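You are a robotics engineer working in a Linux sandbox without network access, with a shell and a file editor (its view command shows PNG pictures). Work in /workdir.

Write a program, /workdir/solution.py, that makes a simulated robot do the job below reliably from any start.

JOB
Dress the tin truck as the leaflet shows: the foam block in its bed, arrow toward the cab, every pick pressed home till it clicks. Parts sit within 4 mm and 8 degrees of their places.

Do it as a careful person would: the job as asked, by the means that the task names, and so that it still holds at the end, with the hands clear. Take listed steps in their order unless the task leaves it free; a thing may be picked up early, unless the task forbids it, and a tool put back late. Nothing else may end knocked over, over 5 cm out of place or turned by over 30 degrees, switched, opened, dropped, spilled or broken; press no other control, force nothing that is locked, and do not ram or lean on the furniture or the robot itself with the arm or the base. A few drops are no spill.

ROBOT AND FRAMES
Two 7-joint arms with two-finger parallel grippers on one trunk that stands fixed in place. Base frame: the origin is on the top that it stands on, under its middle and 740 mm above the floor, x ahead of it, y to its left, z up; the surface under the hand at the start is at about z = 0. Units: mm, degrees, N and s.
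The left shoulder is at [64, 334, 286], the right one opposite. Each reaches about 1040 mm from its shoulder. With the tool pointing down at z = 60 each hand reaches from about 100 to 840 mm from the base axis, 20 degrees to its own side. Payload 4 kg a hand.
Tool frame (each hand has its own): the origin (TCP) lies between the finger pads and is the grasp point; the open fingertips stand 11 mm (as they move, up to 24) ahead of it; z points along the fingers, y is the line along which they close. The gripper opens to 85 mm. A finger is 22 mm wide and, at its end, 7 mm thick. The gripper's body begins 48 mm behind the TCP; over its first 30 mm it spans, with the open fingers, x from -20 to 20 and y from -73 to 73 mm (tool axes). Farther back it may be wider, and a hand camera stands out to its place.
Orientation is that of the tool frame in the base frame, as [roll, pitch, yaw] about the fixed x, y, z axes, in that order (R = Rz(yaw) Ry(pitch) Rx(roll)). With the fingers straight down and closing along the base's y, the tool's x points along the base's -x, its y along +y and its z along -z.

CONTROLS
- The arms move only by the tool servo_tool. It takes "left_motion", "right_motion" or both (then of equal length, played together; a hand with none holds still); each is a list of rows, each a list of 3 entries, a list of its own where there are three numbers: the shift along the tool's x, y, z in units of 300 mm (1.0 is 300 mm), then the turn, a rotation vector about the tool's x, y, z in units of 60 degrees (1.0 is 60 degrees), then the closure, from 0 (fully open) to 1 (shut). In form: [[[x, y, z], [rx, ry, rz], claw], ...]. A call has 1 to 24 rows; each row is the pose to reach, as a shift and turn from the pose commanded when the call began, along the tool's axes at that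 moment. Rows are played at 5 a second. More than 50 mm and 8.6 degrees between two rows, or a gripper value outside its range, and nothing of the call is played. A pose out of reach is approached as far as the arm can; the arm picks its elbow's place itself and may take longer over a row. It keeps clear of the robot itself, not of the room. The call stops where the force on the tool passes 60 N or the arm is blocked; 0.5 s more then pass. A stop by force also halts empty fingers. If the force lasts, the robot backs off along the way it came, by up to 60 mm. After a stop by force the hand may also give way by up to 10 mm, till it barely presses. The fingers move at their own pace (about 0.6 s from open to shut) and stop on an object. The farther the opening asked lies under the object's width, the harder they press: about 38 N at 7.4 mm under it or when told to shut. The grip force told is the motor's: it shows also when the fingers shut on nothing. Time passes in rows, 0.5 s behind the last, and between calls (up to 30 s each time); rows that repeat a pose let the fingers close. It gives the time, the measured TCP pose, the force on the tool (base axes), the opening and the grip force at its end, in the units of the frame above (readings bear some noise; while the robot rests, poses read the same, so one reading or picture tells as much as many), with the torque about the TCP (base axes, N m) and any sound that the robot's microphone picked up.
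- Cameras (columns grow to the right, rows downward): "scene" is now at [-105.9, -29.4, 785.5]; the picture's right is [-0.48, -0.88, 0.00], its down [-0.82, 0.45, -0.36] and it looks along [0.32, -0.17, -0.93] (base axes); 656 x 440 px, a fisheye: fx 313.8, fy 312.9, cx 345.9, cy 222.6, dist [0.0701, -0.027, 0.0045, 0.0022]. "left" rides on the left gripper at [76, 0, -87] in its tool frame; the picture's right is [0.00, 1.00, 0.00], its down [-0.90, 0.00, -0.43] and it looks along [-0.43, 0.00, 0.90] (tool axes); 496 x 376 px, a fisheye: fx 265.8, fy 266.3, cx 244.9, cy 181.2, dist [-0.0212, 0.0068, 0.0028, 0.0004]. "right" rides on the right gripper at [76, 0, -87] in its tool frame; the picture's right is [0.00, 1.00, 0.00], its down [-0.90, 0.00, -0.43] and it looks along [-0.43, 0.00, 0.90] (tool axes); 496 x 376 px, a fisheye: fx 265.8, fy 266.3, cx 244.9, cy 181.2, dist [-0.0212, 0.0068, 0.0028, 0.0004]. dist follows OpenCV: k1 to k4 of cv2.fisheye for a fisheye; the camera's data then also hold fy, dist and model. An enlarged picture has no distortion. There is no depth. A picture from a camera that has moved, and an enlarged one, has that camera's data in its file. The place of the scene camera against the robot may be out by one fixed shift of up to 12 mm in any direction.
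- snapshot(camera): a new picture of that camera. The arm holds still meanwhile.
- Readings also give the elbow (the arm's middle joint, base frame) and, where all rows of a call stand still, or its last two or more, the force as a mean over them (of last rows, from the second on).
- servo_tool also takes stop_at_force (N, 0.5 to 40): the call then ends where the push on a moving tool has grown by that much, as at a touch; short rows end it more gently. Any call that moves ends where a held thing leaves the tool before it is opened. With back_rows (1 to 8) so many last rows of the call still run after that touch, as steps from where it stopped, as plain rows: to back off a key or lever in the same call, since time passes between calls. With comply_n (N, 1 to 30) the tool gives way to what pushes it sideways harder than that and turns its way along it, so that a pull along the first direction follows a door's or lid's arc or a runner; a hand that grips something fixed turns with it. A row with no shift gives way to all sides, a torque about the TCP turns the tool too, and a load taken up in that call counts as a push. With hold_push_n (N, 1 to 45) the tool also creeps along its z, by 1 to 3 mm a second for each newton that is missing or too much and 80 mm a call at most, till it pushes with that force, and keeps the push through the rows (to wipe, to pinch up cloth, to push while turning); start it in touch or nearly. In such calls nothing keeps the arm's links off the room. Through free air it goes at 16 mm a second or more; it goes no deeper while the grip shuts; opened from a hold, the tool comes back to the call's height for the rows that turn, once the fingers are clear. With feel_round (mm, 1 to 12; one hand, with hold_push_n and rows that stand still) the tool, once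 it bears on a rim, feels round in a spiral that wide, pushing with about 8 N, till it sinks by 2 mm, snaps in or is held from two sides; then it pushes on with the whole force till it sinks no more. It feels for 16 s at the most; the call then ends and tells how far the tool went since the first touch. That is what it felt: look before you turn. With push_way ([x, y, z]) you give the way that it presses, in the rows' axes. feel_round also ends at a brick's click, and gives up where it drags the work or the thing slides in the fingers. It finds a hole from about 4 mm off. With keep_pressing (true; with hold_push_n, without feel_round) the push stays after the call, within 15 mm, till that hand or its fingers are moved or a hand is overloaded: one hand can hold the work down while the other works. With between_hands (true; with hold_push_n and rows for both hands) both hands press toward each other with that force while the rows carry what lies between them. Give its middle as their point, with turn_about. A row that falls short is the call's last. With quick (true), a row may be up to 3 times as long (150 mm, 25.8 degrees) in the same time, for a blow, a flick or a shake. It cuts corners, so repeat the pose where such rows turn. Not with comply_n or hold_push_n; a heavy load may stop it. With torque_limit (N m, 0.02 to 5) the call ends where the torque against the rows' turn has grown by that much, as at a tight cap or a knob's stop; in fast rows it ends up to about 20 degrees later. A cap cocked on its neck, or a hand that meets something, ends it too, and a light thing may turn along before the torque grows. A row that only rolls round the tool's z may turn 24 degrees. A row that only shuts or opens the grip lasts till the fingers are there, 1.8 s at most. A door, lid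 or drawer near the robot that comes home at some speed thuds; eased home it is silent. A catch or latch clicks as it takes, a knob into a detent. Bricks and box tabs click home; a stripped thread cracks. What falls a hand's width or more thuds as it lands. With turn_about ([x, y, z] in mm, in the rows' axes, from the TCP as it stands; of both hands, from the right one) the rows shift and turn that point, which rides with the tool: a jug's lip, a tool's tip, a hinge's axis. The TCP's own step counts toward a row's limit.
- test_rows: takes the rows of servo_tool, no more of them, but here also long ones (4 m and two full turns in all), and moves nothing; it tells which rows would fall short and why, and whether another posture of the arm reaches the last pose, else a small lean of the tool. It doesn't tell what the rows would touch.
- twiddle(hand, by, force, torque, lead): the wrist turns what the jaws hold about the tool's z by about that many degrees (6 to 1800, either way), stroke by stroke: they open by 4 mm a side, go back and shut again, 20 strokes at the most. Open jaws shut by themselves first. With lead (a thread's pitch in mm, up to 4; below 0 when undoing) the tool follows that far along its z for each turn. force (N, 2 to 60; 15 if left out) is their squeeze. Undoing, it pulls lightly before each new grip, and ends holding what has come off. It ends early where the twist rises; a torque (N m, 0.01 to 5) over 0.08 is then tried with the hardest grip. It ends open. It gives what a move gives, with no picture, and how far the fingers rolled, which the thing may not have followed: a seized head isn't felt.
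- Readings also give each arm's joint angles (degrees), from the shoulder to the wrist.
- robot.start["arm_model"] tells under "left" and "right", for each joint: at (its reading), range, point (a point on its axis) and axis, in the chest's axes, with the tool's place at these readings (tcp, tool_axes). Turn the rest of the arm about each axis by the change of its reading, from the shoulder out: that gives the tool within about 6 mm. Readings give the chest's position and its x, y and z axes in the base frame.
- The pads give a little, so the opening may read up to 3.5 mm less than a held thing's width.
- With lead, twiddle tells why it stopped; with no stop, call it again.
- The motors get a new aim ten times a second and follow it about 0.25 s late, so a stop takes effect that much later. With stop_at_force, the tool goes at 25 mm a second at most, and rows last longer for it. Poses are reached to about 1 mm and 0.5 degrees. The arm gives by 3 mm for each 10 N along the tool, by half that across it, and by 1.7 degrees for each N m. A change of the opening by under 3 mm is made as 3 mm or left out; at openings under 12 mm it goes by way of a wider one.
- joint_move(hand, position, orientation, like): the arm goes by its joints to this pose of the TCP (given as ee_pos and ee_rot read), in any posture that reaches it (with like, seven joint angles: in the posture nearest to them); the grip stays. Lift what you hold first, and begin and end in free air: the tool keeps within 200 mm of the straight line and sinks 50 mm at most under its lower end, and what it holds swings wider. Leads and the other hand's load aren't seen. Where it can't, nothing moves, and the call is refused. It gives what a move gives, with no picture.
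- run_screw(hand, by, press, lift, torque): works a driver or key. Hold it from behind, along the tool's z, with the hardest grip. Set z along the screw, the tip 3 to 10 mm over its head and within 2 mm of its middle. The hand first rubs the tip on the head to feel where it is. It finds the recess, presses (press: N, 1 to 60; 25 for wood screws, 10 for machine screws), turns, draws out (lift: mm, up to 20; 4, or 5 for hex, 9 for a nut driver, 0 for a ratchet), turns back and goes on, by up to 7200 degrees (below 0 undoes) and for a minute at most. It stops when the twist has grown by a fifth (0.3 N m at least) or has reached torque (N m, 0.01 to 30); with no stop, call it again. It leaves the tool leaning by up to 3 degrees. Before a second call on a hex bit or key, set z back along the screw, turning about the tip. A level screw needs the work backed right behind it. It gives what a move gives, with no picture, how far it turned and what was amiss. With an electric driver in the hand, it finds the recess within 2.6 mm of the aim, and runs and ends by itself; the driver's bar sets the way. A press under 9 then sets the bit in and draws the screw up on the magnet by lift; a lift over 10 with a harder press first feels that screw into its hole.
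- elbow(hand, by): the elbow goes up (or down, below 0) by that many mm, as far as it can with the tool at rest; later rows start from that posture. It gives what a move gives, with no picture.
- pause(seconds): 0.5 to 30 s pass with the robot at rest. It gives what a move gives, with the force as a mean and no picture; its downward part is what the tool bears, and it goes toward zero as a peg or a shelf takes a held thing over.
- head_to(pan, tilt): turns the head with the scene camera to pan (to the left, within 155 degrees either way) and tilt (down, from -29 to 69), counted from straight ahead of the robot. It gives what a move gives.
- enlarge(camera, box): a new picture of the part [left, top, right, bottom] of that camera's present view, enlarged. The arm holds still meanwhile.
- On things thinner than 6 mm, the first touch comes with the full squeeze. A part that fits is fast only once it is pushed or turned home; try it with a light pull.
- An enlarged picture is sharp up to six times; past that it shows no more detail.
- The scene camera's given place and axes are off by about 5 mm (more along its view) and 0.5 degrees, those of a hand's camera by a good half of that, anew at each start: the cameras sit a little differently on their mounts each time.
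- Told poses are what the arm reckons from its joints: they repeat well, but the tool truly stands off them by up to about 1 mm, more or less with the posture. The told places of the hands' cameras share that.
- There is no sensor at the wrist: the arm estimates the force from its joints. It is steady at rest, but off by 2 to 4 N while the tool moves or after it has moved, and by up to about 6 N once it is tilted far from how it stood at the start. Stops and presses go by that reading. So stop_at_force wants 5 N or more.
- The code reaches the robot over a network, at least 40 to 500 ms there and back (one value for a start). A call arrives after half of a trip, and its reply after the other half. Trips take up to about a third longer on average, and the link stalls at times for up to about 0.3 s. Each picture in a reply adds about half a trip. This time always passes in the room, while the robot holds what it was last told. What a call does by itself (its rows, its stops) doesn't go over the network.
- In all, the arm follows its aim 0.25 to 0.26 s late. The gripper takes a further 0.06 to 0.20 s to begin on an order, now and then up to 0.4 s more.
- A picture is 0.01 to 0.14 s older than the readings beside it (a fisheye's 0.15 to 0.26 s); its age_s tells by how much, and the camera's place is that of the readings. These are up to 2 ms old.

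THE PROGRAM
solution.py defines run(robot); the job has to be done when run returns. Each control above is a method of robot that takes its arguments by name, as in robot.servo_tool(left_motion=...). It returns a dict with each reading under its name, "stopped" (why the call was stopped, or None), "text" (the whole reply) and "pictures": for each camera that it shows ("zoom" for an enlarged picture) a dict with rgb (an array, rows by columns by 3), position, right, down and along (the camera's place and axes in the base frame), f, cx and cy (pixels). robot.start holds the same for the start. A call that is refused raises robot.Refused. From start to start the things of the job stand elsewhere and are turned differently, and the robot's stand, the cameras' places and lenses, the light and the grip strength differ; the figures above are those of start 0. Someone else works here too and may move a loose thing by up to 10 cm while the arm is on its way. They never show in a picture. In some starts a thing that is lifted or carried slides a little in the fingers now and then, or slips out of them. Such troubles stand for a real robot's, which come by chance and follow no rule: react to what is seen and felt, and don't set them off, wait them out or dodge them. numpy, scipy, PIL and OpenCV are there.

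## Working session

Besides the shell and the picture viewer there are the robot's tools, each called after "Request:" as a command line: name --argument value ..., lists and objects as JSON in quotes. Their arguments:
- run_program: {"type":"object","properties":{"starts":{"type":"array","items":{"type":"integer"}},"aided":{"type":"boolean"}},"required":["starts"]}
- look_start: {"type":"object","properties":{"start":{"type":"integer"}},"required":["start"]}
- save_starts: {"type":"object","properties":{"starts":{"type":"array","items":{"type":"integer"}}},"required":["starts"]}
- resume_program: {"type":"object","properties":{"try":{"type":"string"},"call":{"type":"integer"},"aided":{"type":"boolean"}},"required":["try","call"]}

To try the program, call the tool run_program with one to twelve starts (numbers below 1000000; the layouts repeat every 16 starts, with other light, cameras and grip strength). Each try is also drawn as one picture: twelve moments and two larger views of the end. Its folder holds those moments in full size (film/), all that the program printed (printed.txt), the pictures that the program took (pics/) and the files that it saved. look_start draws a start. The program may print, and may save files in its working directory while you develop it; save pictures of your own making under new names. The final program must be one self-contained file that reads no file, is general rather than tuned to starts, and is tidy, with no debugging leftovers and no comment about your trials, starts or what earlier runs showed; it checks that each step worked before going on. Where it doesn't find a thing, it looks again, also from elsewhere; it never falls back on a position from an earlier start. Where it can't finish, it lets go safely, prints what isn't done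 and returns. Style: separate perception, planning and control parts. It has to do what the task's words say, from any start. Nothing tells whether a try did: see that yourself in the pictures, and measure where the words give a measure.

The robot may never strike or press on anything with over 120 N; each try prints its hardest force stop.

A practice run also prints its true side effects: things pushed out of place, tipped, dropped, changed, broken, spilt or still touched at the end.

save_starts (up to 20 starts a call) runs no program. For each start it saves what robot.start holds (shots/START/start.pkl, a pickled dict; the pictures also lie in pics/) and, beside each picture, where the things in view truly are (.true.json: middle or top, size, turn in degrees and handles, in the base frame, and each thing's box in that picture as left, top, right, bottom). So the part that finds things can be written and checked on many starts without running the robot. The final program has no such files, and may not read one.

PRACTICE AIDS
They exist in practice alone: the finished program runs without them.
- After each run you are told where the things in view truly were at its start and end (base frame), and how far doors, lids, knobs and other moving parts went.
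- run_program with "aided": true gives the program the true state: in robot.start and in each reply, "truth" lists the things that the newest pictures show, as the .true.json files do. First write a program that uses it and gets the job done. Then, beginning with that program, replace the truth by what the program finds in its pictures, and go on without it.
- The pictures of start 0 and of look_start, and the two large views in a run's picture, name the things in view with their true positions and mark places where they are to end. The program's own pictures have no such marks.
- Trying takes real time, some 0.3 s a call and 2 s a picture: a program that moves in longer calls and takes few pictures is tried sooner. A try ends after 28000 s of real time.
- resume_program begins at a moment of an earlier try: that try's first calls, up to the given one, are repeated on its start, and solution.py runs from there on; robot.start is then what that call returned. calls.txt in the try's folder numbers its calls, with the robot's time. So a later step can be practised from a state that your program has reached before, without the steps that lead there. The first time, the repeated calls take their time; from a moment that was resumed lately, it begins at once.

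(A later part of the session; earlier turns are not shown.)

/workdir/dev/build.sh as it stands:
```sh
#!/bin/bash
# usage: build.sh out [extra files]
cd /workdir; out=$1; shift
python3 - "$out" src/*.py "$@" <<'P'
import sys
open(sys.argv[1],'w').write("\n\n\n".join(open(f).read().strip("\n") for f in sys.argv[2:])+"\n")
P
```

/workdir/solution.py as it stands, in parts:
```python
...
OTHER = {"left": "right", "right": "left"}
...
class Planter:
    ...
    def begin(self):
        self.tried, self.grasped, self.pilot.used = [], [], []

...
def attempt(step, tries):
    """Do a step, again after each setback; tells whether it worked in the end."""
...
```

Request:
run_program --starts '[132,133,134,135,136,137]'

```text
start 132: the program ran to its end; ended at 1452 s after 706 calls; force stops 0; side effects: none; picture: runs/043_start132/film.png
truly, at the start (base frame, mm): bare tin truck middle [295.0, -142.0, 124.0], turned 90.0 degrees; floral foam block middle [426.0, -489.0, 56.0], turned 85.0 degrees; orange blossom pick middle [543.0, -27.0, 23.0], turned -84.0 degrees; orange blossom pick middle [560.0, -129.0, 23.0], turned -139.0 degrees; purple blossom pick middle [150.0, -561.0, 23.0], turned -118.0 degrees; purple blossom pick middle [317.0, 153.0, 23.0], turned 80.0 degrees; yellow blossom pick middle [555.0, -253.0, 23.0], turned 42.0 degrees; short red leaf pick middle [417.0, -656.0, 6.0], turned 29.0 degrees; short red leaf pick middle [471.0, 179.0, 6.0], turned -83.0 degrees; tall green leaf pick middle [206.0, -686.0, 6.0], turned -96.0 degrees; tall green leaf pick middle [432.0, -329.0, 6.0], turned 88.0 degrees; pink pumpkin pick middle [258.0, -721.0, 27.0], turned 101.0 degrees; cream pumpkin pick middle [551.0, -391.0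, 26.0], turned 122.0 degrees; black sign pick middle [247.0, -550.0, 69.0], turned 90.0 degrees; truck leaflet middle [-10.0, -649.0, 133.0], turned 90.0 degrees; long pick rack middle [460.0, -100.0, 17.0], turned 90.0 degrees
truly, at the end (base frame, mm): bare tin truck middle [295.0, -142.0, 124.0], turned 90.0 degrees; floral foam block middle [294.0, -274.0, 102.0], turned 89.0 degrees; orange blossom pick middle [249.0, -295.0, 138.0], turned 2.0 degrees; orange blossom pick middle [340.0, -244.0, 138.0], turned -135.0 degrees; purple blossom pick middle [339.0, -296.0, 138.0], turned 64.0 degrees; purple blossom pick middle [250.0, -243.0, 138.0], turned 95.0 degrees; yellow blossom pick middle [294.0, -342.0, 138.0], turned 179.0 degrees; short red leaf pick middle [337.0, -340.0, 175.0], turned -92.0 degrees; short red leaf pick middle [251.0, -339.0, 175.0], turned 88.0 degrees; tall green leaf pick middle [250.0, -204.0, 196.0], turned -94.0 degrees; tall green leaf pick middle [340.0, -205.0, 196.0], turned 90.0 degrees; pink pumpkin pick middle [295.0, -224.0, 176.0], turned -112.0 degrees; cream pumpkin pick middle [294.0, -288.0, 173.0], turned 19.0 degrees; black sign pick middle [283.0, -257.0, 193.0], turned -91.0 degrees; square pick rack middle [285.0, -550.0, 17.0], turned 90.0 degrees
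truly, parts that move: bare truck front wheels turns from 0 (shut) to 360 (open) degrees: -0 at the start, -2.3 to 4.5 on the way, 0.3 at the end; bare truck rear wheels turns from 0 (shut) to 360 (open) degrees: -0 at the start, -2.5 to 4.2 on the way, 0.1 at the end

start 133: the program ran to its end; ended at 1593 s after 773 calls; force stops 0; side effects: none; picture: runs/043_start133/film.png
truly, at the start (base frame, mm): bare tin truck middle [247.0, -160.0, 124.0], turned 90.0 degrees; floral foam block middle [508.0, -574.0, 56.0], turned -4.0 degrees; orange blossom pick middle [380.0, -394.0, 23.0], turned -2.0 degrees; orange blossom pick middle [579.0, -113.0, 23.0], turned 62.0 degrees; purple blossom pick middle [544.0, -359.0, 23.0], turned -171.0 degrees; purple blossom pick middle [481.0, 239.0, 23.0], turned -41.0 degrees; yellow blossom pick middle [567.0, -224.0, 23.0], turned 115.0 degrees; short red leaf pick middle [245.0, -755.0, 6.0], turned -52.0 degrees; short red leaf pick middle [329.0, 122.0, 6.0], turned 101.0 degrees; tall green leaf pick middle [210.0, -535.0, 6.0], turned 164.0 degrees; tall green leaf pick middle [595.0, -426.0, 5.0], turned 58.0 degrees; pink pumpkin pick middle [372.0, -550.0, 51.0], turned 90.0 degrees; cream pumpkin pick middle [597.0, 59.0, 26.0], turned -5.0 degrees; black sign pick middle [297.0, -550.0, 69.0], turned 90.0 degrees; long pick rack middle [510.0, -100.0, 17.0], turned 90.0 degrees; bare truck rear wheels middle [248.0, -302.0, 40.0], turned to -0.0 degrees (shut 0.0, open 360.0)
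truly, at the end (base frame, mm): bare tin truck middle [247.0, -158.0, 124.0], turned 90.0 degrees; floral foam block middle [249.0, -290.0, 102.0], turned 90.0 degrees; orange blossom pick middle [203.0, -311.0, 138.0], turned -84.0 degrees; orange blossom pick middle [294.0, -260.0, 138.0], turned -132.0 degrees; purple blossom pick middle [293.0, -312.0, 138.0], turned -99.0 degrees; purple blossom pick middle [204.0, -259.0, 138.0], turned 69.0 degrees; yellow blossom pick middle [248.0, -358.0, 138.0], turned -30.0 degrees; short red leaf pick middle [291.0, -356.0, 175.0], turned -90.0 degrees; short red leaf pick middle [205.0, -355.0, 175.0], turned -90.0 degrees; tall green leaf pick middle [294.0, -221.0, 196.0], turned -91.0 degrees; tall green leaf pick middle [204.0, -220.0, 196.0], turned -90.0 degrees; pink pumpkin pick middle [249.0, -240.0, 176.0], turned 102.0 degrees; cream pumpkin pick middle [248.0, -304.0, 173.0], turned -67.0 degrees; black sign pick middle [237.0, -273.0, 193.0], turned -90.0 degrees; square pick rack middle [335.0, -550.0, 17.0], turned 90.0 degrees; truck leaflet middle [34.0, -621.0, 133.0], turned 90.0 degrees
truly, parts that move: bare truck rear wheels turns from 0 (shut) to 360 (open) degrees: -0 at the start, -2.1 to 2.7 on the way, 2.1 at the end; bare truck front wheels turns from 0 (shut) to 360 (open) degrees: -0 at the start, -1.6 to 2.7 on the way, 2.1 at the end

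start 134: the program ran to its end; ended at 1399 s after 750 calls; force stops 0; side effects: none; picture: runs/043_start134/film.png
truly, at the start (base frame, mm): bare tin truck middle [345.0, -102.0, 124.0], turned 91.0 degrees; floral foam block middle [529.0, -515.0, 56.0], turned -67.0 degrees; orange blossom pick middle [509.0, -359.0, 23.0], turned -70.0 degrees; orange blossom pick middle [584.0, -104.0, 23.0], turned 88.0 degrees; purple blossom pick middle [221.0, -550.0, 23.0], turned 179.0 degrees; purple blossom pick middle [586.0, -248.0, 23.0], turned 56.0 degrees; yellow blossom pick middle [492.0, -202.0, 41.0], turned 89.0 degrees; short red leaf pick middle [239.0, -676.0, 6.0], turned 34.0 degrees; short red leaf pick middle [520.0, 241.0, 6.0], turned -39.0 degrees; tall green leaf pick middle [404.0, -643.0, 6.0], turned -14.0 degrees; tall green leaf pick middle [245.0, -423.0, 6.0], turned -48.0 degrees; pink pumpkin pick middle [380.0, -366.0, 27.0], turned -171.0 degrees; cream pumpkin pick middle [607.0, 1.0, 26.0], turned 132.0 degrees; black sign pick middle [308.0, -511.0, 69.0], turned 91.0 degrees; bare truck front wheels middle [342.0, 30.0, 40.0], turned to -0.0 degrees (shut 0.0, open 360.0); long pick rack middle [494.0, -89.0, 17.0], turned 89.0 degrees
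truly, at the end (base frame, mm): bare tin truck middle [345.0, -103.0, 124.0], turned 91.0 degrees; floral foam block middle [348.0, -234.0, 102.0], turned 92.0 degrees; orange blossom pick middle [392.0, -202.0, 138.0], turned -50.0 degrees; orange blossom pick middle [304.0, -257.0, 138.0], turned 100.0 degrees; purple blossom pick middle [394.0, -254.0, 138.0], turned -97.0 degrees; purple blossom pick middle [302.0, -205.0, 138.0], turned 68.0 degrees; yellow blossom pick middle [351.0, -302.0, 138.0], turned 107.0 degrees; short red leaf pick middle [393.0, -298.0, 175.0], turned 91.0 degrees; short red leaf pick middle [307.0, -301.0, 175.0], turned -88.0 degrees; tall green leaf pick middle [391.0, -163.0, 196.0], turned 92.0 degrees; tall green leaf pick middle [301.0, -166.0, 196.0], turned -88.0 degrees; pink pumpkin pick middle [347.0, -184.0, 176.0], turned -38.0 degrees; cream pumpkin pick middle [349.0, -248.0, 173.0], turned 76.0 degrees; black sign pick middle [336.0, -217.0, 193.0], turned 92.0 degrees; square pick rack middle [345.0, -510.0, 17.0], turned 91.0 degrees; truck leaflet middle [38.0, -626.0, 133.0], turned 90.0 degrees
truly, parts that move: bare truck front wheels turns from 0 (shut) to 360 (open) degrees: -0 at the start, -1.7 to 4.2 on the way, -1.7 at the end; bare truck rear wheels turns from 0 (shut) to 360 (open) degrees: -0 at the start, -3.9 to 5.1 on the way, -1.7 at the end
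setback: no free way for the left arm
setback: no free way for the left arm

start 135: the program ran to its end; ended at 1652 s after 761 calls; force stops 0; side effects: none; picture: runs/043_start135/film.png
truly, at the start (base frame, mm): bare tin truck middle [245.0, -142.0, 124.0], turned 90.0 degrees; floral foam block middle [447.0, -495.0, 56.0], turned 93.0 degrees; orange blossom pick middle [406.0, -263.0, 41.0], turned 92.0 degrees; orange blossom pick middle [495.0, -181.0, 23.0], turned 32.0 degrees; purple blossom pick middle [338.0, -891.0, 33.0], turned 155.0 degrees; purple blossom pick middle [486.0, 17.0, 23.0], turned 11.0 degrees; yellow blossom pick middle [278.0, -402.0, 23.0], turned 95.0 degrees; short red leaf pick middle [397.0, -342.0, 6.0], turned 46.0 degrees; short red leaf pick middle [415.0, 152.0, 6.0], turned 66.0 degrees; tall green leaf pick middle [382.0, -676.0, 6.0], turned -5.0 degrees; tall green leaf pick middle [487.0, -305.0, 6.0], turned -158.0 degrees; pink pumpkin pick middle [151.0, -715.0, 27.0], turned -89.0 degrees; cream pumpkin pick middle [451.0, -104.0, 24.0], turned 50.0 degrees; black sign pick middle [197.0, -550.0, 69.0], turned 90.0 degrees; long pick rack middle [400.0, -76.0, 17.0], turned 92.0 degrees; square pick rack middle [235.0, -550.0, 17.0], turned 90.0 degrees
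truly, at the end (base frame, mm): bare tin truck middle [245.0, -143.0, 124.0], turned 90.0 degrees; floral foam block middle [246.0, -273.0, 102.0], turned 91.0 degrees; orange blossom pick middle [201.0, -296.0, 138.0], turned 68.0 degrees; orange blossom pick middle [290.0, -243.0, 138.0], turned 103.0 degrees; purple blossom pick middle [291.0, -295.0, 138.0], turned 83.0 degrees; purple blossom pick middle [200.0, -244.0, 138.0], turned -143.0 degrees; yellow blossom pick middle [246.0, -341.0, 138.0], turned -50.0 degrees; short red leaf pick middle [289.0, -339.0, 175.0], turned -90.0 degrees; short red leaf pick middle [203.0, -339.0, 175.0], turned 91.0 degrees; tall green leaf pick middle [200.0, -205.0, 196.0], turned 90.0 degrees; tall green leaf pick middle [290.0, -204.0, 196.0], turned 90.0 degrees; pink pumpkin pick middle [245.0, -223.0, 176.0], turned -150.0 degrees; cream pumpkin pick middle [246.0, -287.0, 173.0], turned 68.0 degrees; black sign pick middle [233.0, -256.0, 193.0], turned -89.0 degrees; square pick rack middle [235.0, -550.0, 17.0], turned 90.0 degrees
truly, parts that move: bare truck rear wheels turns from 0 (shut) to 360 (open) degrees: -0 at the start, -4.7 to 5 on the way, -1.4 at the end; bare truck front wheels turns from 0 (shut) to 360 (open) degrees: -0 at the start, -4.7 to 3.8 on the way, -1.4 at the end
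setback: the green leaf did not click

start 136: the program ran to its end; ended at 1621 s after 853 calls; force stops 0; side effects: none; picture: runs/043_start136/film.png
truly, at the start (base frame, mm): bare tin truck middle [245.0, -142.0, 124.0], turned 90.0 degrees; floral foam block middle [440.0, -533.0, 56.0], turned 73.0 degrees; orange blossom pick middle [493.0, -333.0, 23.0], turned 95.0 degrees; orange blossom pick middle [251.0, 144.0, 23.0], turned 9.0 degrees; purple blossom pick middle [421.0, -356.0, 23.0], turned 25.0 degrees; purple blossom pick middle [504.0, -142.0, 23.0], turned -61.0 degrees; yellow blossom pick middle [507.0, -239.0, 23.0], turned -154.0 degrees; short red leaf pick middle [206.0, -398.0, 6.0], turned 58.0 degrees; short red leaf pick middle [375.0, -60.0, 32.0], turned -146.0 degrees; tall green leaf pick middle [163.0, -733.0, 6.0], turned -147.0 degrees; tall green leaf pick middle [321.0, -705.0, 6.0], turned 83.0 degrees; pink pumpkin pick middle [103.0, -534.0, 27.0], turned -136.0 degrees; cream pumpkin pick middle [410.0, -138.0, 49.0], turned 90.0 degrees; black sign pick middle [212.0, -541.0, 69.0], turned 82.0 degrees; square pick rack middle [249.0, -546.0, 17.0], turned 82.0 degrees; bare truck rear wheels middle [245.0, -285.0, 40.0], turned to -0.0 degrees (shut 0.0, open 360.0)
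truly, at the end (base frame, mm): bare tin truck middle [244.0, -130.0, 124.0], turned 90.0 degrees; floral foam block middle [244.0, -260.0, 102.0], turned 89.0 degrees; orange blossom pick middle [289.0, -231.0, 138.0], turned 73.0 degrees; orange blossom pick middle [198.0, -281.0, 138.0], turned 119.0 degrees; purple blossom pick middle [288.0, -283.0, 138.0], turned 171.0 degrees; purple blossom pick middle [199.0, -229.0, 138.0], turned -145.0 degrees; yellow blossom pick middle [242.0, -328.0, 138.0], turned -62.0 degrees; short red leaf pick middle [285.0, -327.0, 175.0], turned 89.0 degrees; short red leaf pick middle [199.0, -325.0, 175.0], turned 88.0 degrees; tall green leaf pick middle [200.0, -190.0, 196.0], turned 88.0 degrees; tall green leaf pick middle [290.0, -192.0, 196.0], turned -91.0 degrees; pink pumpkin pick middle [244.0, -210.0, 176.0], turned 171.0 degrees; cream pumpkin pick middle [243.0, -274.0, 173.0], turned -53.0 degrees; black sign pick middle [232.0, -243.0, 193.0], turned -90.0 degrees; square pick rack middle [249.0, -546.0, 17.0], turned 82.0 degrees
truly, parts that move: bare truck rear wheels turns from 0 (shut) to 360 (open) degrees: -0 at the start, -0.4 to 23 on the way, 17.4 at the end; bare truck front wheels turns from 0 (shut) to 360 (open) degrees: -0 at the start, -0 to 23 on the way, 17.5 at the end
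setback: the cream pumpkin is not where it was seen
setback: the cream pumpkin is not where it was seen
setback: the cream pumpkin is hard to make out in the hand
setback: the cream pumpkin is hard to make out in the hand
setback: the cream pumpkin is hard to make out in the hand

start 137: the program ran to its end; ended at 1768 s after 812 calls; force stops 0; side effects: none; picture: runs/043_start137/film.png
truly, at the start (base frame, mm): bare tin truck middle [345.0, -143.0, 124.0], turned 90.0 degrees; floral foam block middle [536.0, -540.0, 56.0], turned 160.0 degrees; orange blossom pick middle [585.0, -76.0, 23.0], turned 169.0 degrees; orange blossom pick middle [578.0, 129.0, 23.0], turned -118.0 degrees; purple blossom pick middle [244.0, -589.0, 23.0], turned -96.0 degrees; purple blossom pick middle [435.0, 203.0, 23.0], turned 116.0 degrees; yellow blossom pick middle [530.0, -398.0, 23.0], turned 107.0 degrees; short red leaf pick middle [476.0, -746.0, 6.0], turned -97.0 degrees; short red leaf pick middle [585.0, 27.0, 6.0], turned -159.0 degrees; tall green leaf pick middle [252.0, -163.0, 6.0], turned -35.0 degrees; tall green leaf pick middle [366.0, -373.0, 89.0], turned 16.0 degrees; pink pumpkin pick middle [295.0, -690.0, 27.0], turned 137.0 degrees; cream pumpkin pick middle [597.0, -167.0, 26.0], turned -51.0 degrees; black sign pick middle [313.0, -504.0, 69.0], turned 92.0 degrees; bare truck rear wheels middle [345.0, -285.0, 40.0], turned to 0.0 degrees (shut 0.0, open 360.0); bare truck front wheels middle [345.0, -10.0, 40.0], turned to 0.0 degrees (shut 0.0, open 360.0)
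truly, at the end (base frame, mm): bare tin truck middle [345.0, -141.0, 124.0], turned 90.0 degrees; floral foam block middle [346.0, -271.0, 102.0], turned 90.0 degrees; orange blossom pick middle [391.0, -241.0, 138.0], turned 121.0 degrees; orange blossom pick middle [301.0, -294.0, 138.0], turned 142.0 degrees; purple blossom pick middle [391.0, -293.0, 138.0], turned -90.0 degrees; purple blossom pick middle [301.0, -242.0, 138.0], turned -164.0 degrees; yellow blossom pick middle [347.0, -339.0, 138.0], turned -31.0 degrees; short red leaf pick middle [304.0, -338.0, 175.0], turned 89.0 degrees; short red leaf pick middle [390.0, -337.0, 175.0], turned -89.0 degrees; tall green leaf pick middle [391.0, -202.0, 196.0], turned 90.0 degrees; tall green leaf pick middle [301.0, -203.0, 196.0], turned -90.0 degrees; pink pumpkin pick middle [346.0, -221.0, 176.0], turned -106.0 degrees; cream pumpkin pick middle [346.0, -285.0, 173.0], turned -67.0 degrees; black sign pick middle [334.0, -254.0, 193.0], turned 91.0 degrees; truck leaflet middle [74.0, -643.0, 133.0], turned 92.0 degrees; square pick rack middle [350.0, -503.0, 17.0], turned 92.0 degrees
truly, parts that move: bare truck rear wheels turns from 0 (shut) to 360 (open) degrees: 0 at the start, -1.9 to 4.7 on the way, 2.7 at the end; bare truck front wheels turns from 0 (shut) to 360 (open) degrees: 0 at the start, 0 to 4.3 on the way, 2.9 at the end
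setback: the right arm did not get to its goal
```

```bash
cd /workdir; cat tmp/cs.py; ls runs/043_start136/pics/*.png | xargs -n1 basename | tr '\n' ' ' | sed 's/_zoom.png//g; s/.png//g'
```

```text
import sys,glob,os,cv2,numpy as np
d,a,b=sys.argv[1],int(sys.argv[2]),int(sys.argv[3]); size=int(sys.argv[4]) if len(sys.argv)>4 else 220; cols=1540//size
fs=sorted((f for f in glob.glob(f'runs/{d}/pics/*.png') if a<=int(os.path.basename(f).split('_')[0])<=b),key=lambda f:int(os.path.basename(f).split('_')[0]))
ims=[]
for f in fs:
    im=cv2.resize(cv2.imread(f),(size,size),interpolation=cv2.INTER_AREA); cv2.putText(im,os.path.basename(f).split('_')[0],(3,16),0,0.55,(0,255,255),2); ims.append(im)
while len(ims)%cols: ims.append(np.zeros_like(ims[0]))
cv2.imwrite('tmp/o.png',np.vstack([np.hstack(ims[i:i+cols]) for i in range(0,len(ims),cols)]))
000_left 000_right 000_scene 005_left 006 008_left 009 013_left 014 019_right 020 023_right 024 028_right 029 031_right 032 034_right 036 039_right 040 044_right 045 049 052 056 059 062 064 067 069 078 087 096 101 105 108 113 115 119 123 137 138 148 149 150 169 172 175 180 192 193 207 208 209 232 235 240 251 252 265 266 267 289 293 298 302 316 317 329 330 331 357 362 367 378 379 393 394 395 418 421 424 426 429 434 436_left 437 439_left 440 442_left 443 445_left 446 449 453 457 459_left 460 462_left 463 465_left 466 468_left 469 472 476 479 481 486 491 503 504 505 508 509 510 515 516 517 525 528 530 535 541 551 552 562 563 564 585 589 597 610 611 623 624 625 648 652 656 666 667 681 682 683 688 702 706 712 725 726 739 740 741 747 756 759 764 776 777 794 795 796 801 812 815 820 831 832 847 848 849 855 870 875 880 884 896 897 898 904 
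```

```bash
cd /workdir; python tmp/cs.py 043_start136 418 564 192
```

```text
(no output)
```

View /workdir/tmp/o.png

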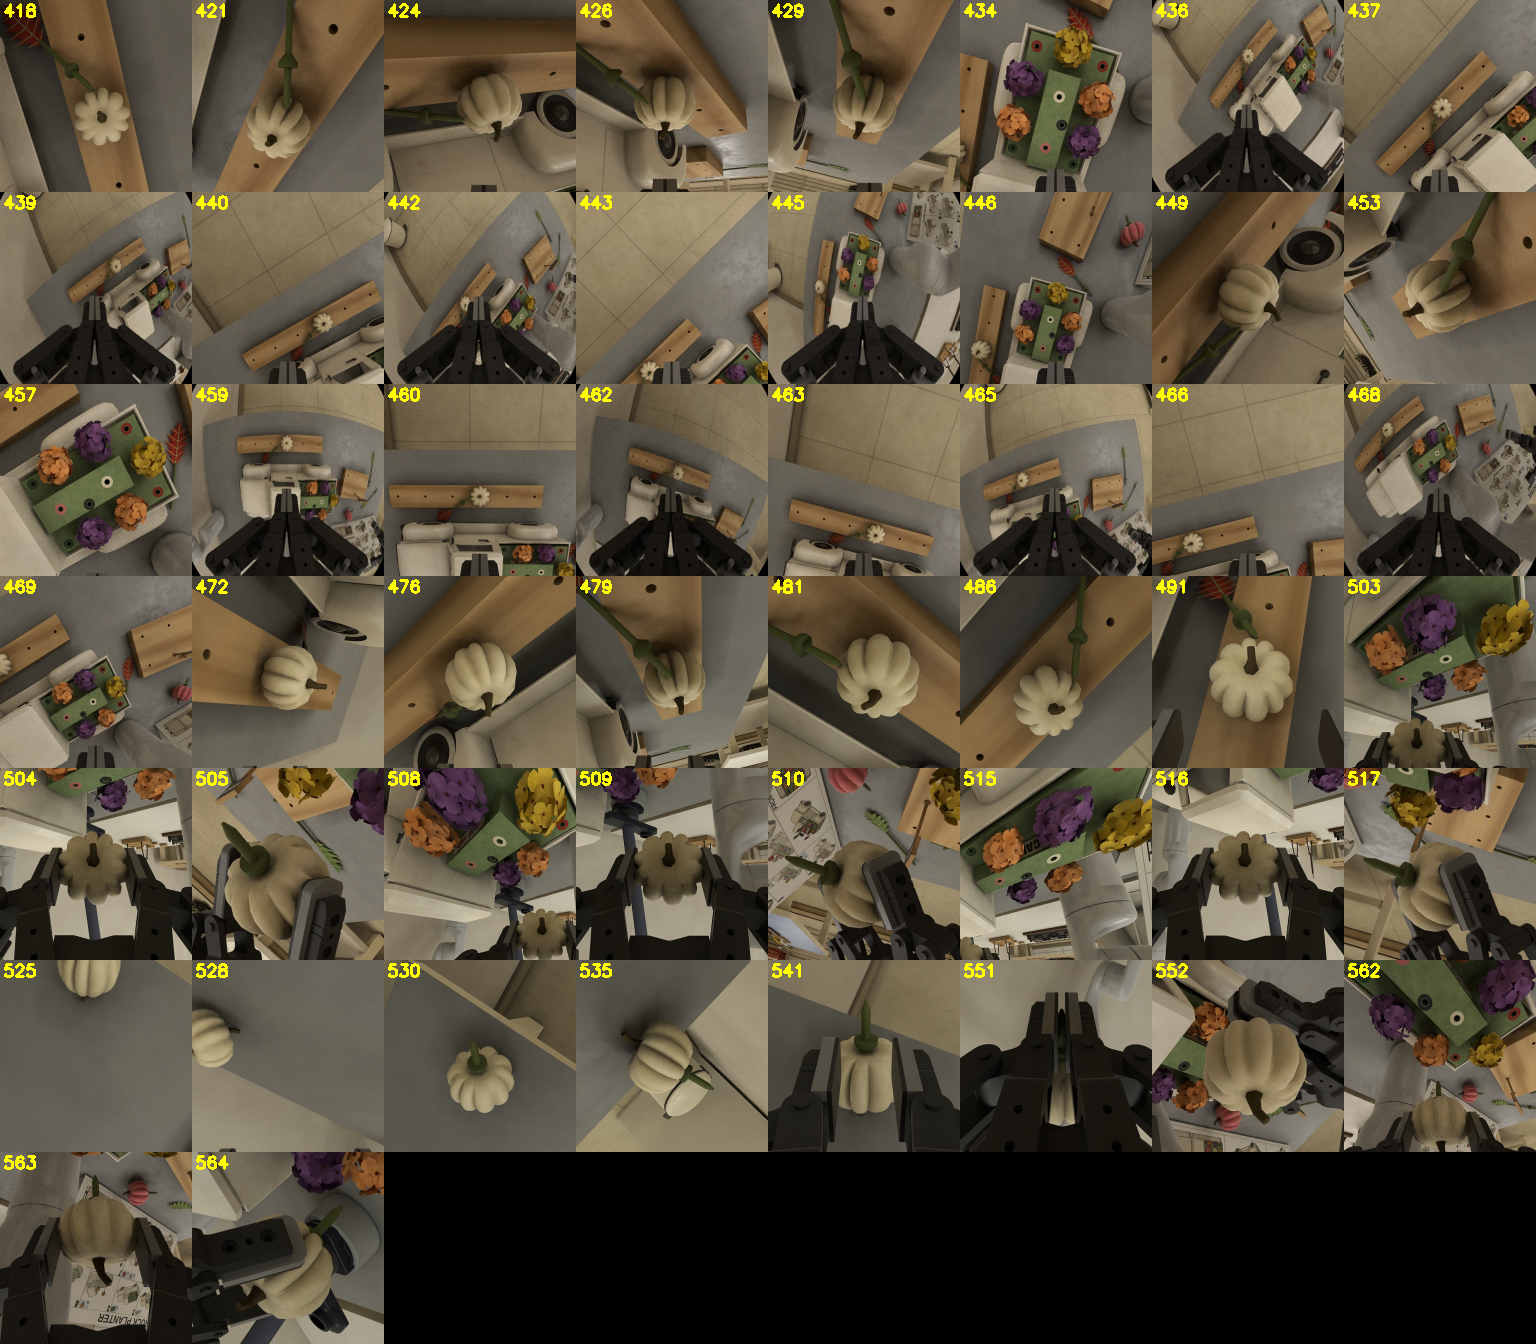

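```bash
cd /workdir; cp solution.py tmp/good_042.py; cp -r src tmp/src_042; cat > dev/x10.py <<'E'
def _script(job):
    if attempt(job.look_round, 2) and attempt(job.load_foam, 6):
        attempt(functools.partial(job.lookout.calibrate, OTHER[job.carrier]), 4)
        job.planter.begin(); attempt(functools.partial(job.plant, 5), 9)
E
dev/build.sh solution.py dev/trace.py dev/x10.py; cat src/46_scene.py
```

```text
# =============================================================================
# Perception: what is known about the table
# =============================================================================

BOXES = {"truck": TRUCK_BOXES, "easel": EASEL_BOXES, "foam": FOAM_BOXES,
         **{name: boxes for name, (boxes, _) in RACKS.items()}}
UNSURVEYED = np.array([(-300, 800, -1100, 400, 0, 270.0)])


@dataclass(eq=False)
class Scene:
    """The frames of the large things, the loose picks, and the picks that are home."""
    table: np.ndarray = None
    frames: dict = field(default_factory=dict)
    loose: list = field(default_factory=list)
    home: dict = field(default_factory=dict)    # hole: kind
    loaded: bool = False                        # whether the foam is in the bed

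    def read_survey(self, pictures):
        """Find the large things; gives the names of those that are still missing."""
        self.table = find_table(pictures)
        found = {"truck": find_truck(pictures, self.table), "foam": find_foam(pictures), "easel": find_easel(pictures),
                 **{name: find_rack(pictures, boxes[0]) for name, (boxes, _) in RACKS.items()}}
        self.frames.update({name: frame for name, frame in found.items() if frame is not None})
        return [name for name in BOXES if name not in self.frames]

    def bed(self):
        """Where the foam belongs."""
        return self.frames["truck"] @ shift(BED_FLOOR)

    def move_foam(self, foam):
        """Note a new place of the foam. The truck under it rolls along, but leaves its track only if it must."""
        if self.loaded:
            along, across, _ = place(inverse(self.bed()), foam[:3, 3])
            self.frames["truck"] = self.frames["truck"] @ shift(along * X)
            if abs(across) > BED_PLAY + 2 or apart(self.bed(), foam)[1] > 5:
                self.frames["truck"] = upright(*place(foam, -BED_FLOOR)[:2], yaw_of(foam))
        self.frames["foam"] = foam

    def pushed(self, name, step):
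        """The scene as it would be with a rack or the loaded truck pushed by a step."""
        names = (name, "foam") if name == "truck" else (name,)
        return replace(self, frames={**self.frames, **{name: shift(step) @ self.frames[name] for name in names}})

    def rolled(self, distance):
        return self.pushed("truck", distance * self.frames["truck"][:3, 0])

    def lacking(self, pick):
        """The scene as it would be without a loose pick."""
        return replace(self, loose=[other for other in self.loose if other is not pick])

    def hole(self, index):
        return self.frames["foam"] @ shift(HOLES[index])

    def free_holes(self):
        return [index for index in range(len(HOLES)) if index not in self.home]

    def missing(self):
        """The kinds of the picks that are neither home nor known to lie about."""
        kinds = [LEAFLET[index][0] for index in self.free_holes()]
        for pick in self.loose:
            if pick.kind in kinds:
                kinds.remove(pick.kind)
        return kinds

    def fixtures(self):
        """Everything but the arms and the loose picks."""
        boxes = {name: (frame, BOXES[name]) for name, frame in self.frames.items()}
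        balls = {"mast": HEAD_MAST, **{hand + " column": column_balls(hand) for hand in HANDS},
                 **{f"home {index}": place_balls(self.hole(index), kind.balls) for index, kind in self.home.items()}}
        return World(boxes if self.table is not None else {"unsurveyed": (np.eye(4), UNSURVEYED)}, balls)

    def world(self):
        return self.fixtures().plus(**{f"loose {k}": pick.balls for k, pick in enumerate(self.loose)})

    def seats(self):
        """The frames of all holes in which a loose pick may stand."""
        racks = [self.frames[name] @ shift(hole) for name, (_, holes) in RACKS.items() if name in self.frames
                 for hole in holes]
        return racks + [self.hole(index) @ shift(5 * Z) for index in self.free_holes() if self.loaded]

    def screens(self):
        """The fixtures, with a margin round the thin picks that are home: what shows there is no loose pick."""
        return self.fixtures().plus(**{f"home {index}": place_balls(self.hole(index), kind.balls + (0, 0, 0, 10))
                                       for index, kind in self.home.items() if kind.flat})

    def plausible(self, point):
        """Whether a part of a loose pick can be there."""
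        return (over_table(self.table, *point[:2], -45)
                and self.screens().without(*RACKS).room(np.array([[*point, 0]]), table=False) > -3)

    def find(self, kinds, pictures, drift):
        return find_picks(kinds, pictures, self.screens(), self.seats(), self.plausible, drift, self.loose)
```

Request:
run_program --starts '[136,152,168]' --aided true

```text
start 136: the program ran to its end; ended at 635 s after 326 calls; force stops 0; side effects: none; picture: runs/044_start136/film.png
truly, at the start (base frame, mm): bare tin truck middle [245.0, -142.0, 124.0], turned 90.0 degrees; floral foam block middle [440.0, -533.0, 56.0], turned 73.0 degrees; orange blossom pick middle [493.0, -333.0, 23.0], turned 95.0 degrees; orange blossom pick middle [251.0, 144.0, 23.0], turned 9.0 degrees; purple blossom pick middle [421.0, -356.0, 23.0], turned 25.0 degrees; purple blossom pick middle [504.0, -142.0, 23.0], turned -61.0 degrees; yellow blossom pick middle [507.0, -239.0, 23.0], turned -154.0 degrees; short red leaf pick middle [206.0, -398.0, 6.0], turned 58.0 degrees; short red leaf pick middle [375.0, -60.0, 32.0], turned -146.0 degrees; tall green leaf pick middle [163.0, -733.0, 6.0], turned -147.0 degrees; tall green leaf pick middle [321.0, -705.0, 6.0], turned 83.0 degrees; pink pumpkin pick middle [103.0, -534.0, 27.0], turned -136.0 degrees; cream pumpkin pick middle [410.0, -138.0, 49.0], turned 90.0 degrees; black sign pick middle [212.0, -541.0, 69.0], turned 82.0 degrees; square pick rack middle [249.0, -546.0, 17.0], turned 82.0 degrees; bare truck rear wheels middle [245.0, -285.0, 40.0], turned to -0.0 degrees (shut 0.0, open 360.0)
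truly, at the end (base frame, mm): bare tin truck middle [245.0, -142.0, 124.0], turned 90.0 degrees; floral foam block middle [244.0, -273.0, 102.0], turned 90.0 degrees; orange blossom pick middle [493.0, -333.0, 23.0], turned 95.0 degrees; orange blossom pick middle [251.0, 144.0, 23.0], turned 9.0 degrees; purple blossom pick middle [421.0, -356.0, 23.0], turned 25.0 degrees; purple blossom pick middle [504.0, -142.0, 23.0], turned -61.0 degrees; yellow blossom pick middle [507.0, -239.0, 23.0], turned -154.0 degrees; short red leaf pick middle [206.0, -398.0, 6.0], turned 58.0 degrees; short red leaf pick middle [374.0, -59.0, 31.0], turned -146.0 degrees; tall green leaf pick middle [163.0, -733.0, 6.0], turned -147.0 degrees; tall green leaf pick middle [321.0, -705.0, 6.0], turned 83.0 degrees; pink pumpkin pick middle [103.0, -534.0, 27.0], turned -136.0 degrees; cream pumpkin pick middle [244.0, -287.0, 173.0], turned 38.0 degrees; black sign pick middle [212.0, -541.0, 69.0], turned 82.0 degrees; bare truck rear wheels middle [245.0, -285.0, 40.0], turned to 0.0 degrees (shut 0.0, open 360.0); long pick rack middle [410.0, -100.0, 17.0], turned 90.0 degrees
truly, parts that move: bare truck rear wheels turns from 0 (shut) to 360 (open) degrees: -0 at the start, -0.1 to 0.2 on the way, 0 at the end; bare truck front wheels turns from 0 (shut) to 360 (open) degrees: -0 at the start, -0 to 0.1 on the way, 0.1 at the end
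238 setback: the cream pumpkin is not where it was seen
300 setback: the cream pumpkin is not where it was seen
348 setback: the cream pumpkin is not where it was seen
389 setback: the cream pumpkin is not where it was seen
551 setback: the cream pumpkin is not where it was seen
home 1 t 635 cpu 146 mem 376 pics 135

start 152: the program ran to its end; ended at 367 s after 187 calls; force stops 0; side effects: none; picture: runs/044_start152/film.png
truly, at the start (base frame, mm): bare tin truck middle [245.0, -143.0, 124.0], turned 90.0 degrees; floral foam block middle [440.0, -533.0, 56.0], turned 73.0 degrees; orange blossom pick middle [493.0, -333.0, 23.0], turned 95.0 degrees; orange blossom pick middle [251.0, 144.0, 23.0], turned 9.0 degrees; purple blossom pick middle [421.0, -356.0, 23.0], turned 25.0 degrees; purple blossom pick middle [504.0, -142.0, 23.0], turned -61.0 degrees; yellow blossom pick middle [507.0, -239.0, 23.0], turned -154.0 degrees; short red leaf pick middle [206.0, -398.0, 6.0], turned 58.0 degrees; short red leaf pick middle [375.0, -60.0, 32.0], turned -146.0 degrees; tall green leaf pick middle [162.0, -733.0, 6.0], turned -147.0 degrees; tall green leaf pick middle [320.0, -705.0, 6.0], turned 83.0 degrees; pink pumpkin pick middle [103.0, -534.0, 27.0], turned -136.0 degrees; cream pumpkin pick middle [410.0, -138.0, 49.0], turned 90.0 degrees; black sign pick middle [211.0, -541.0, 69.0], turned 82.0 degrees; truck leaflet middle [-55.0, -633.0, 133.0], turned 91.0 degrees; square pick rack middle [248.0, -546.0, 17.0], turned 82.0 degrees
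truly, at the end (base frame, mm): bare tin truck middle [245.0, -142.0, 124.0], turned 90.0 degrees; floral foam block middle [246.0, -274.0, 102.0], turned 90.0 degrees; orange blossom pick middle [493.0, -333.0, 23.0], turned 95.0 degrees; orange blossom pick middle [251.0, 144.0, 23.0], turned 9.0 degrees; purple blossom pick middle [421.0, -356.0, 23.0], turned 25.0 degrees; purple blossom pick middle [504.0, -142.0, 23.0], turned -61.0 degrees; yellow blossom pick middle [507.0, -239.0, 23.0], turned -154.0 degrees; short red leaf pick middle [206.0, -398.0, 6.0], turned 58.0 degrees; short red leaf pick middle [373.0, -60.0, 31.0], turned -147.0 degrees; tall green leaf pick middle [162.0, -733.0, 6.0], turned -147.0 degrees; tall green leaf pick middle [320.0, -705.0, 6.0], turned 83.0 degrees; pink pumpkin pick middle [103.0, -534.0, 27.0], turned -136.0 degrees; cream pumpkin pick middle [246.0, -288.0, 173.0], turned 148.0 degrees; black sign pick middle [211.0, -541.0, 69.0], turned 82.0 degrees; bare truck rear wheels middle [245.0, -284.0, 40.0], turned to 1.2 degrees (shut 0.0, open 360.0); bare truck front wheels middle [245.0, -9.0, 40.0], turned to 1.2 degrees (shut 0.0, open 360.0)
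truly, parts that move: bare truck front wheels turns from 0 (shut) to 360 (open) degrees: -0 at the start, -0 to 1.3 on the way, 1.2 at the end; bare truck rear wheels turns from 0 (shut) to 360 (open) degrees: -0 at the start, -0 to 1.3 on the way, 1.2 at the end
243 setback: the cream pumpkin is hard to make out in the hand
252 setback: the stem of the cream pumpkin does not show well enough
286 setback: the pick sits in the hand otherwise than planned
home 1 t 367 cpu 66 mem 351 pics 55

start 168: the program ran to its end; ended at 273 s after 139 calls; force stops 0; side effects: none; picture: runs/044_start168/film.png
truly, at the start (base frame, mm): bare tin truck middle [245.0, -142.0, 124.0], turned 90.0 degrees; floral foam block middle [440.0, -533.0, 56.0], turned 73.0 degrees; orange blossom pick middle [493.0, -333.0, 23.0], turned 95.0 degrees; orange blossom pick middle [251.0, 144.0, 23.0], turned 9.0 degrees; purple blossom pick middle [421.0, -356.0, 23.0], turned 25.0 degrees; purple blossom pick middle [504.0, -142.0, 23.0], turned -61.0 degrees; yellow blossom pick middle [507.0, -239.0, 23.0], turned -154.0 degrees; short red leaf pick middle [206.0, -398.0, 6.0], turned 58.0 degrees; short red leaf pick middle [375.0, -60.0, 32.0], turned -146.0 degrees; tall green leaf pick middle [163.0, -733.0, 6.0], turned -147.0 degrees; tall green leaf pick middle [321.0, -705.0, 6.0], turned 83.0 degrees; pink pumpkin pick middle [103.0, -534.0, 27.0], turned -136.0 degrees; cream pumpkin pick middle [410.0, -138.0, 49.0], turned 90.0 degrees; black sign pick middle [212.0, -541.0, 69.0], turned 82.0 degrees; truck leaflet middle [-55.0, -633.0, 133.0], turned 91.0 degrees; square pick rack middle [249.0, -546.0, 17.0], turned 82.0 degrees
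truly, at the end (base frame, mm): bare tin truck middle [245.0, -142.0, 124.0], turned 90.0 degrees; floral foam block middle [244.0, -274.0, 102.0], turned 90.0 degrees; orange blossom pick middle [493.0, -333.0, 23.0], turned 95.0 degrees; orange blossom pick middle [251.0, 144.0, 23.0], turned 9.0 degrees; purple blossom pick middle [421.0, -356.0, 23.0], turned 25.0 degrees; purple blossom pick middle [504.0, -142.0, 23.0], turned -61.0 degrees; yellow blossom pick middle [507.0, -239.0, 23.0], turned -154.0 degrees; short red leaf pick middle [206.0, -398.0, 6.0], turned 58.0 degrees; short red leaf pick middle [374.0, -59.0, 31.0], turned -146.0 degrees; tall green leaf pick middle [163.0, -733.0, 6.0], turned -147.0 degrees; tall green leaf pick middle [321.0, -705.0, 6.0], turned 83.0 degrees; pink pumpkin pick middle [103.0, -534.0, 27.0], turned -136.0 degrees; cream pumpkin pick middle [244.0, -288.0, 173.0], turned 143.0 degrees; black sign pick middle [212.0, -541.0, 69.0], turned 82.0 degrees; bare truck rear wheels middle [245.0, -285.0, 40.0], turned to 0.0 degrees (shut 0.0, open 360.0); long pick rack middle [410.0, -100.0, 17.0], turned 90.0 degrees
truly, parts that move: bare truck front wheels turns from 0 (shut) to 360 (open) degrees: -0 at the start, -0.2 to -0 on the way, -0.1 at the end; bare truck rear wheels turns from 0 (shut) to 360 (open) degrees: -0 at the start, -0.9 to 0.3 on the way, 0 at the end
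home 1 t 273 cpu 56 mem 341 pics 44
```

```bash
cd /workdir; cp tmp/good_042.py solution.py; for s in 136 152 168; do echo == $s; sed -n '/plant 5/,$p' runs/044_start$s/log.txt | grep -E "examine|PRINT|inhand|= find|take <" | grep -v "= find ()" | sed -E 's/<(orange|purple|yellow|red|green|sign|pink)[^>]*>,?//g' | grep cream | cut -c1-170 | head -28; done
```

```text
== 136
 195.2 #92 p34  examine <cream pumpkin [ 409. -125.   60.] ax[ 21 -96 -18] s0.50 sp6.8 err[-0.4  8.6 10. ] dt100(t0)>
 202.3 #97 p36   = find (<cream pumpkin [ 410. -136.   43.] ax[  0   0 100] s0.40 sp2.0 err[ 0.5  1.6 -0.7] dt0(t0)>) 
 207.1 #100 p37   = find (<cream pumpkin [ 410. -137.   43.] ax[  0   0 100] s0.36 sp1.9 err[-0.2  1.2 -1.2] dt0(t0)>) 
 217.0 #105 p39   = find (<cream pumpkin [ 403. -140.   50.] ax[28 10 95] s0.38 sp6.8 err[-5.5 -2.   5.4] dt17(t0)>) 
 217.0 #105 p39  !! examine the cream pumpkin is not where it was seen
 224.6 #111 p42   = find (<cream pumpkin [ 410. -138.   44.] ax[  0   0 100] s0.43 sp3.0 err[ 0.4  0.5 -0.5] dt0(t0)>) 
 226.9 #114 p44   = find (<cream pumpkin [ 410. -137.   43.] ax[  0   0 100] s0.44 sp2.9 err[-0.3  1.4 -0.8] dt0(t0)>) 
 232.8 #117 p46   = find (<cream pumpkin [ 407. -123.   49.] ax[ 21 -89  40] s0.46 sp11.9 err[-1.7 10.7  1.7] dt67(t0)>) 
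 237.6 #120 p48   = find (<cream pumpkin [ 411. -137.   44.] ax[  0   0 100] s0.50 sp3.1 err[ 1.   0.7 -0.4] dt0(t0)>) 
 237.6 #120 p48 PRINT setback: the cream pumpkin is not where it was seen
 237.6 #120 p48  examine <cream pumpkin [ 411. -137.   44.] ax[  0   0 100] s0.50 sp3.1 err[ 1.   0.7 -0.4] dt0(t0)>
 252.7 #127 p50  !! examine the cream pumpkin is not where it was seen
 259.1 #132 p53   = find (<cream pumpkin [ 410. -136.   44.] ax[  0   0 100] s0.42 sp3.0 err[-0.3  2.  -0.5] dt0(t0)>) 
 267.5 #137 p55   = find (<cream pumpkin [ 405. -128.   37.] ax[ 24 -78  58] s0.43 sp11.0 err[-3.4  6.  -8.8] dt55(t0)>) 
 271.6 #140 p57   = find (<cream pumpkin [ 408. -124.   54.] ax[ 27 -96 -10] s0.48 sp13.0 err[-0.8  9.4  4.8] dt96(t0)>) 
 278.3 #143 p59   = find (<cream pumpkin [ 411. -136.   44.] ax[  0   0 100] s0.44 sp3.1 err[0.6 2.  0. ] dt0(t0)>) 
 282.4 #146 p61   = find (<cream pumpkin [ 409. -135.   43.] ax[  0   0 100] s0.40 sp3.2 err[-0.8  2.6 -1.3] dt0(t0)>) 
 285.5 #149 p63   = find (<cream pumpkin [ 411. -136.   43.] ax[  0   0 100] s0.41 sp3.0 err[ 0.5  2.2 -0.6] dt0(t0)>) 
 293.0 #153 p65   = find (<cream pumpkin [ 414. -127.   52.] ax[ 32 -95   0] s0.40 sp10.3 err[5.2 6.7 3.4] dt90(t0)>) 
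 300.3 #157 p67   = find (<cream pumpkin [ 410. -136.   44.] ax[  0   0 100] s0.49 sp2.8 err[-0.3  1.8  0.2] dt0(t0)>) 
 300.3 #157 p67 PRINT setback: the cream pumpkin is not where it was seen
 300.3 #157 p67  examine <cream pumpkin [ 410. -136.   44.] ax[  0   0 100] s0.49 sp2.8 err[-0.3  1.8  0.2] dt0(t0)>
 309.4 #162 p69   = find (<cream pumpkin [ 410. -138.   45.] ax[  0   0 100] s0.39 sp2.0 err[-0.4  0.5  0.6] dt0(t0)>) 
 320.1 #167 p70   = find (<cream pumpkin [ 410. -137.   44.] ax[  0   0 100] s0.37 sp1.7 err[-0.3  0.9  0.2] dt0(t0)>) 
 333.1 #173 p72   = find (<cream pumpkin [ 410. -136.   44.] ax[  0   0 100] s0.38 sp1.7 err[-0.4  1.7  0. ] dt0(t0)>) 
 333.1 #173 p72  !! examine the cream pumpkin is not where it was seen
 340.9 #178 p75   = find (<cream pumpkin [ 410. -136.   44.] ax[  0   0 100] s0.42 sp3.0 err[ 0.4  2.4 -0.5] dt0(t0)>) 
 344.0 #181 p77   = find (<cream pumpkin [ 411. -135.   43.] ax[  0   0 100] s0.43 sp2.9 err[ 0.9  2.8 -0.8] dt0(t0)>) 
== 152
 180.7 #89 p34  examine <cream pumpkin [ 409. -122.   54.] ax[ 23 -93  28] s0.50 sp4.6 err[ 0.4 10.9  6.6] dt74(t0)>
 189.7 #95 p36   = find (<cream pumpkin [ 408. -125.   61.] ax[ 21 -98   2] s0.49 sp11.6 err[-1.1  8.4 12.1] dt89(t0)>) 
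 194.0 #98 p37   = find (<cream pumpkin [ 408. -119.   58.] ax[ 30 -95  -1] s0.54 sp11.5 err[-0.8 14.6  9.2] dt91(t0)>) 
 199.8 #101 p38   = find (<cream pumpkin [ 404. -126.   53.] ax[ 47 -83  32] s0.45 sp9.1 err[-3.5  8.3  5.1] dt71(t0)>) 
 199.8 #101 p38  = examine (<cream pumpkin [ 408. -121.   61.] ax[ 27 -96   4] s0.55 sp2.0 err[-1.2 12.4 12. ] dt88(t0)>,()) 
 199.8 #101 p38  take <cream pumpkin [ 408. -121.   61.] ax[ 27 -96   4] s0.55 sp2.0 err[-1.2 12.4 12. ] dt88(t0)> <right <head z24 lean28 bite9.0 op64> c0.7 dep[0. 0. 0.
 242.9 #121 p42   inhand <cream pumpkin [ 243. -358.  235.] ax[13 12 98] s0.11 sp8.6 err[ -0.6   6.4 -12. ] dt-78(t88)> [ 1.7 -0.2 -1.5] [-3.3 -9.7 -0.9]
 242.9 #121 p42   inhand <cream pumpkin [ 248. -357.  242.] ax[-16  53  83] s0.29 sp2.2 err[ 3.6 10.  -5.5] dt-54(t88)> [-5.7 -2.4  4. ] [ 24.1 -23.8  -3.1]
 242.9 #121 p42 PRINT setback: the cream pumpkin is hard to make out in the hand
 252.4 #128 p45   inhand <cream pumpkin [ 221. -315.  292.] ax[12 24 96] s0.21 sp7.5 err[  2.7   4.  -10.7] dt-72(t88)> [ 0.6  0.5 -0.4] [  3.7 -15.1   0.9]
 252.4 #128 p45   inhand <cream pumpkin [ 218. -315.  303.] ax[66 61 45] s0.37 sp7.6 err[ 2.2  5.7 -2.7] dt-25(t88)> [-6.5  0.5  2.3] [-14.6 -61.7  12.7]
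 252.4 #128 p45 PRINT setback: the stem of the cream pumpkin does not show well enough
 285.5 #143 p47    inhand <cream pumpkin [ 334. -135.  315.] ax[-22  28  93] s0.45 sp5.7 err[-1.9 -1.5  4.1] dt-4(t25)> [4.  0.6 0.1] [ -0.7 -27.   -0.2]
 285.5 #143 p47    inhand <cream pumpkin [ 337. -132.  312.] ax[-41  11  91] s0.61 sp2.0 err[0.  0.7 0.8] dt-0(t25)> [ 3.6  2.5 -3.3] [ 13.8 -24.    0.3]
 296.0 #148 p47  examine <cream pumpkin [ 429. -555.   25.] ax[-17  99   0] s0.00 sp9.0 err[-0.6 10.1  5. ] dt31(t59)>
 309.1 #156 p50  = examine (<cream pumpkin [ 429. -564.   18.] ax[-5 87 49] s0.68 sp0.8 err[0.1 0.  0.8] dt2(t59)>,()) 
 309.1 #156 p50  take <cream pumpkin [ 429. -564.   18.] ax[-5 87 49] s0.68 sp0.8 err[0.1 0.  0.8] dt2(t59)> <right <head z24 lean28 bite9.0 op64> c0.1 dep[0. 0. 0.]> ()
 340.9 #172 p54   inhand <cream pumpkin [ 292. -243.  291.] ax[  3   3 100] s0.49 sp1.1 err[ 0.1 -0.1 -0.8] dt0(t2)> [-1.  -1.  -0.5] [ 2.1 -0.6  0.3]
 340.9 #172 p54   inhand <cream pumpkin [ 292. -243.  291.] ax[  3   3 100] s0.49 sp1.1 err[ 0.1 -0.1 -0.8] dt0(t2)> [-1.  -1.  -0.5] [ 2.1 -0.6  0.3]
== 168
 188.9 #93 p34  examine <cream pumpkin [ 408. -125.   62.] ax[ 24 -97  -6] s0.52 sp5.1 err[-1.   8.3 13.2] dt93(t0)>
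 199.7 #100 p36   = find (<cream pumpkin [ 409. -138.   43.] ax[  0   0 100] s0.45 sp1.8 err[-1.   0.1 -1. ] dt0(t0)>) 
 205.7 #103 p37   = find (<cream pumpkin [ 405. -126.   49.] ax[ 38 -75  54] s0.43 sp5.9 err[-2.6  7.9  2.6] dt57(t0)>) 
 208.9 #105 p38   = find (<cream pumpkin [ 400. -136.   51.] ax[ 68 -24  70] s0.44 sp4.2 err[-6.4  0.4  5.9] dt46(t0)>) 
 214.8 #108 p39   = find (<cream pumpkin [ 409. -139.   44.] ax[  0   0 100] s0.41 sp1.7 err[-1.1 -0.6 -0. ] dt0(t0)>) 
 214.8 #108 p39  = examine (<cream pumpkin [ 409. -139.   44.] ax[  0   0 100] s0.41 sp1.7 err[-1.1 -0.6 -0. ] dt0(t0)>,()) 
 214.8 #108 p39  take <cream pumpkin [ 409. -139.   44.] ax[  0   0 100] s0.41 sp1.7 err[-1.1 -0.6 -0. ] dt0(t0)> <right <head z24 lean28 bite9.0 op64> c3.1 dep[0. 0. 0.]
 242.8 #123 p43   inhand <cream pumpkin [ 246. -289.  236.] ax[ -1  -2 100] s0.55 sp1.1 err[ 0.5 -0.9 -0.6] dt-0(t1)> [-1.  -0.9 -0.8] [-1.   0.1 -0.2]
 242.8 #123 p43   inhand <cream pumpkin [ 246. -289.  236.] ax[ -1  -2 100] s0.55 sp1.1 err[ 0.5 -0.9 -0.6] dt-0(t1)> [-1.  -0.9 -0.8] [-1.   0.1 -0.2]
```

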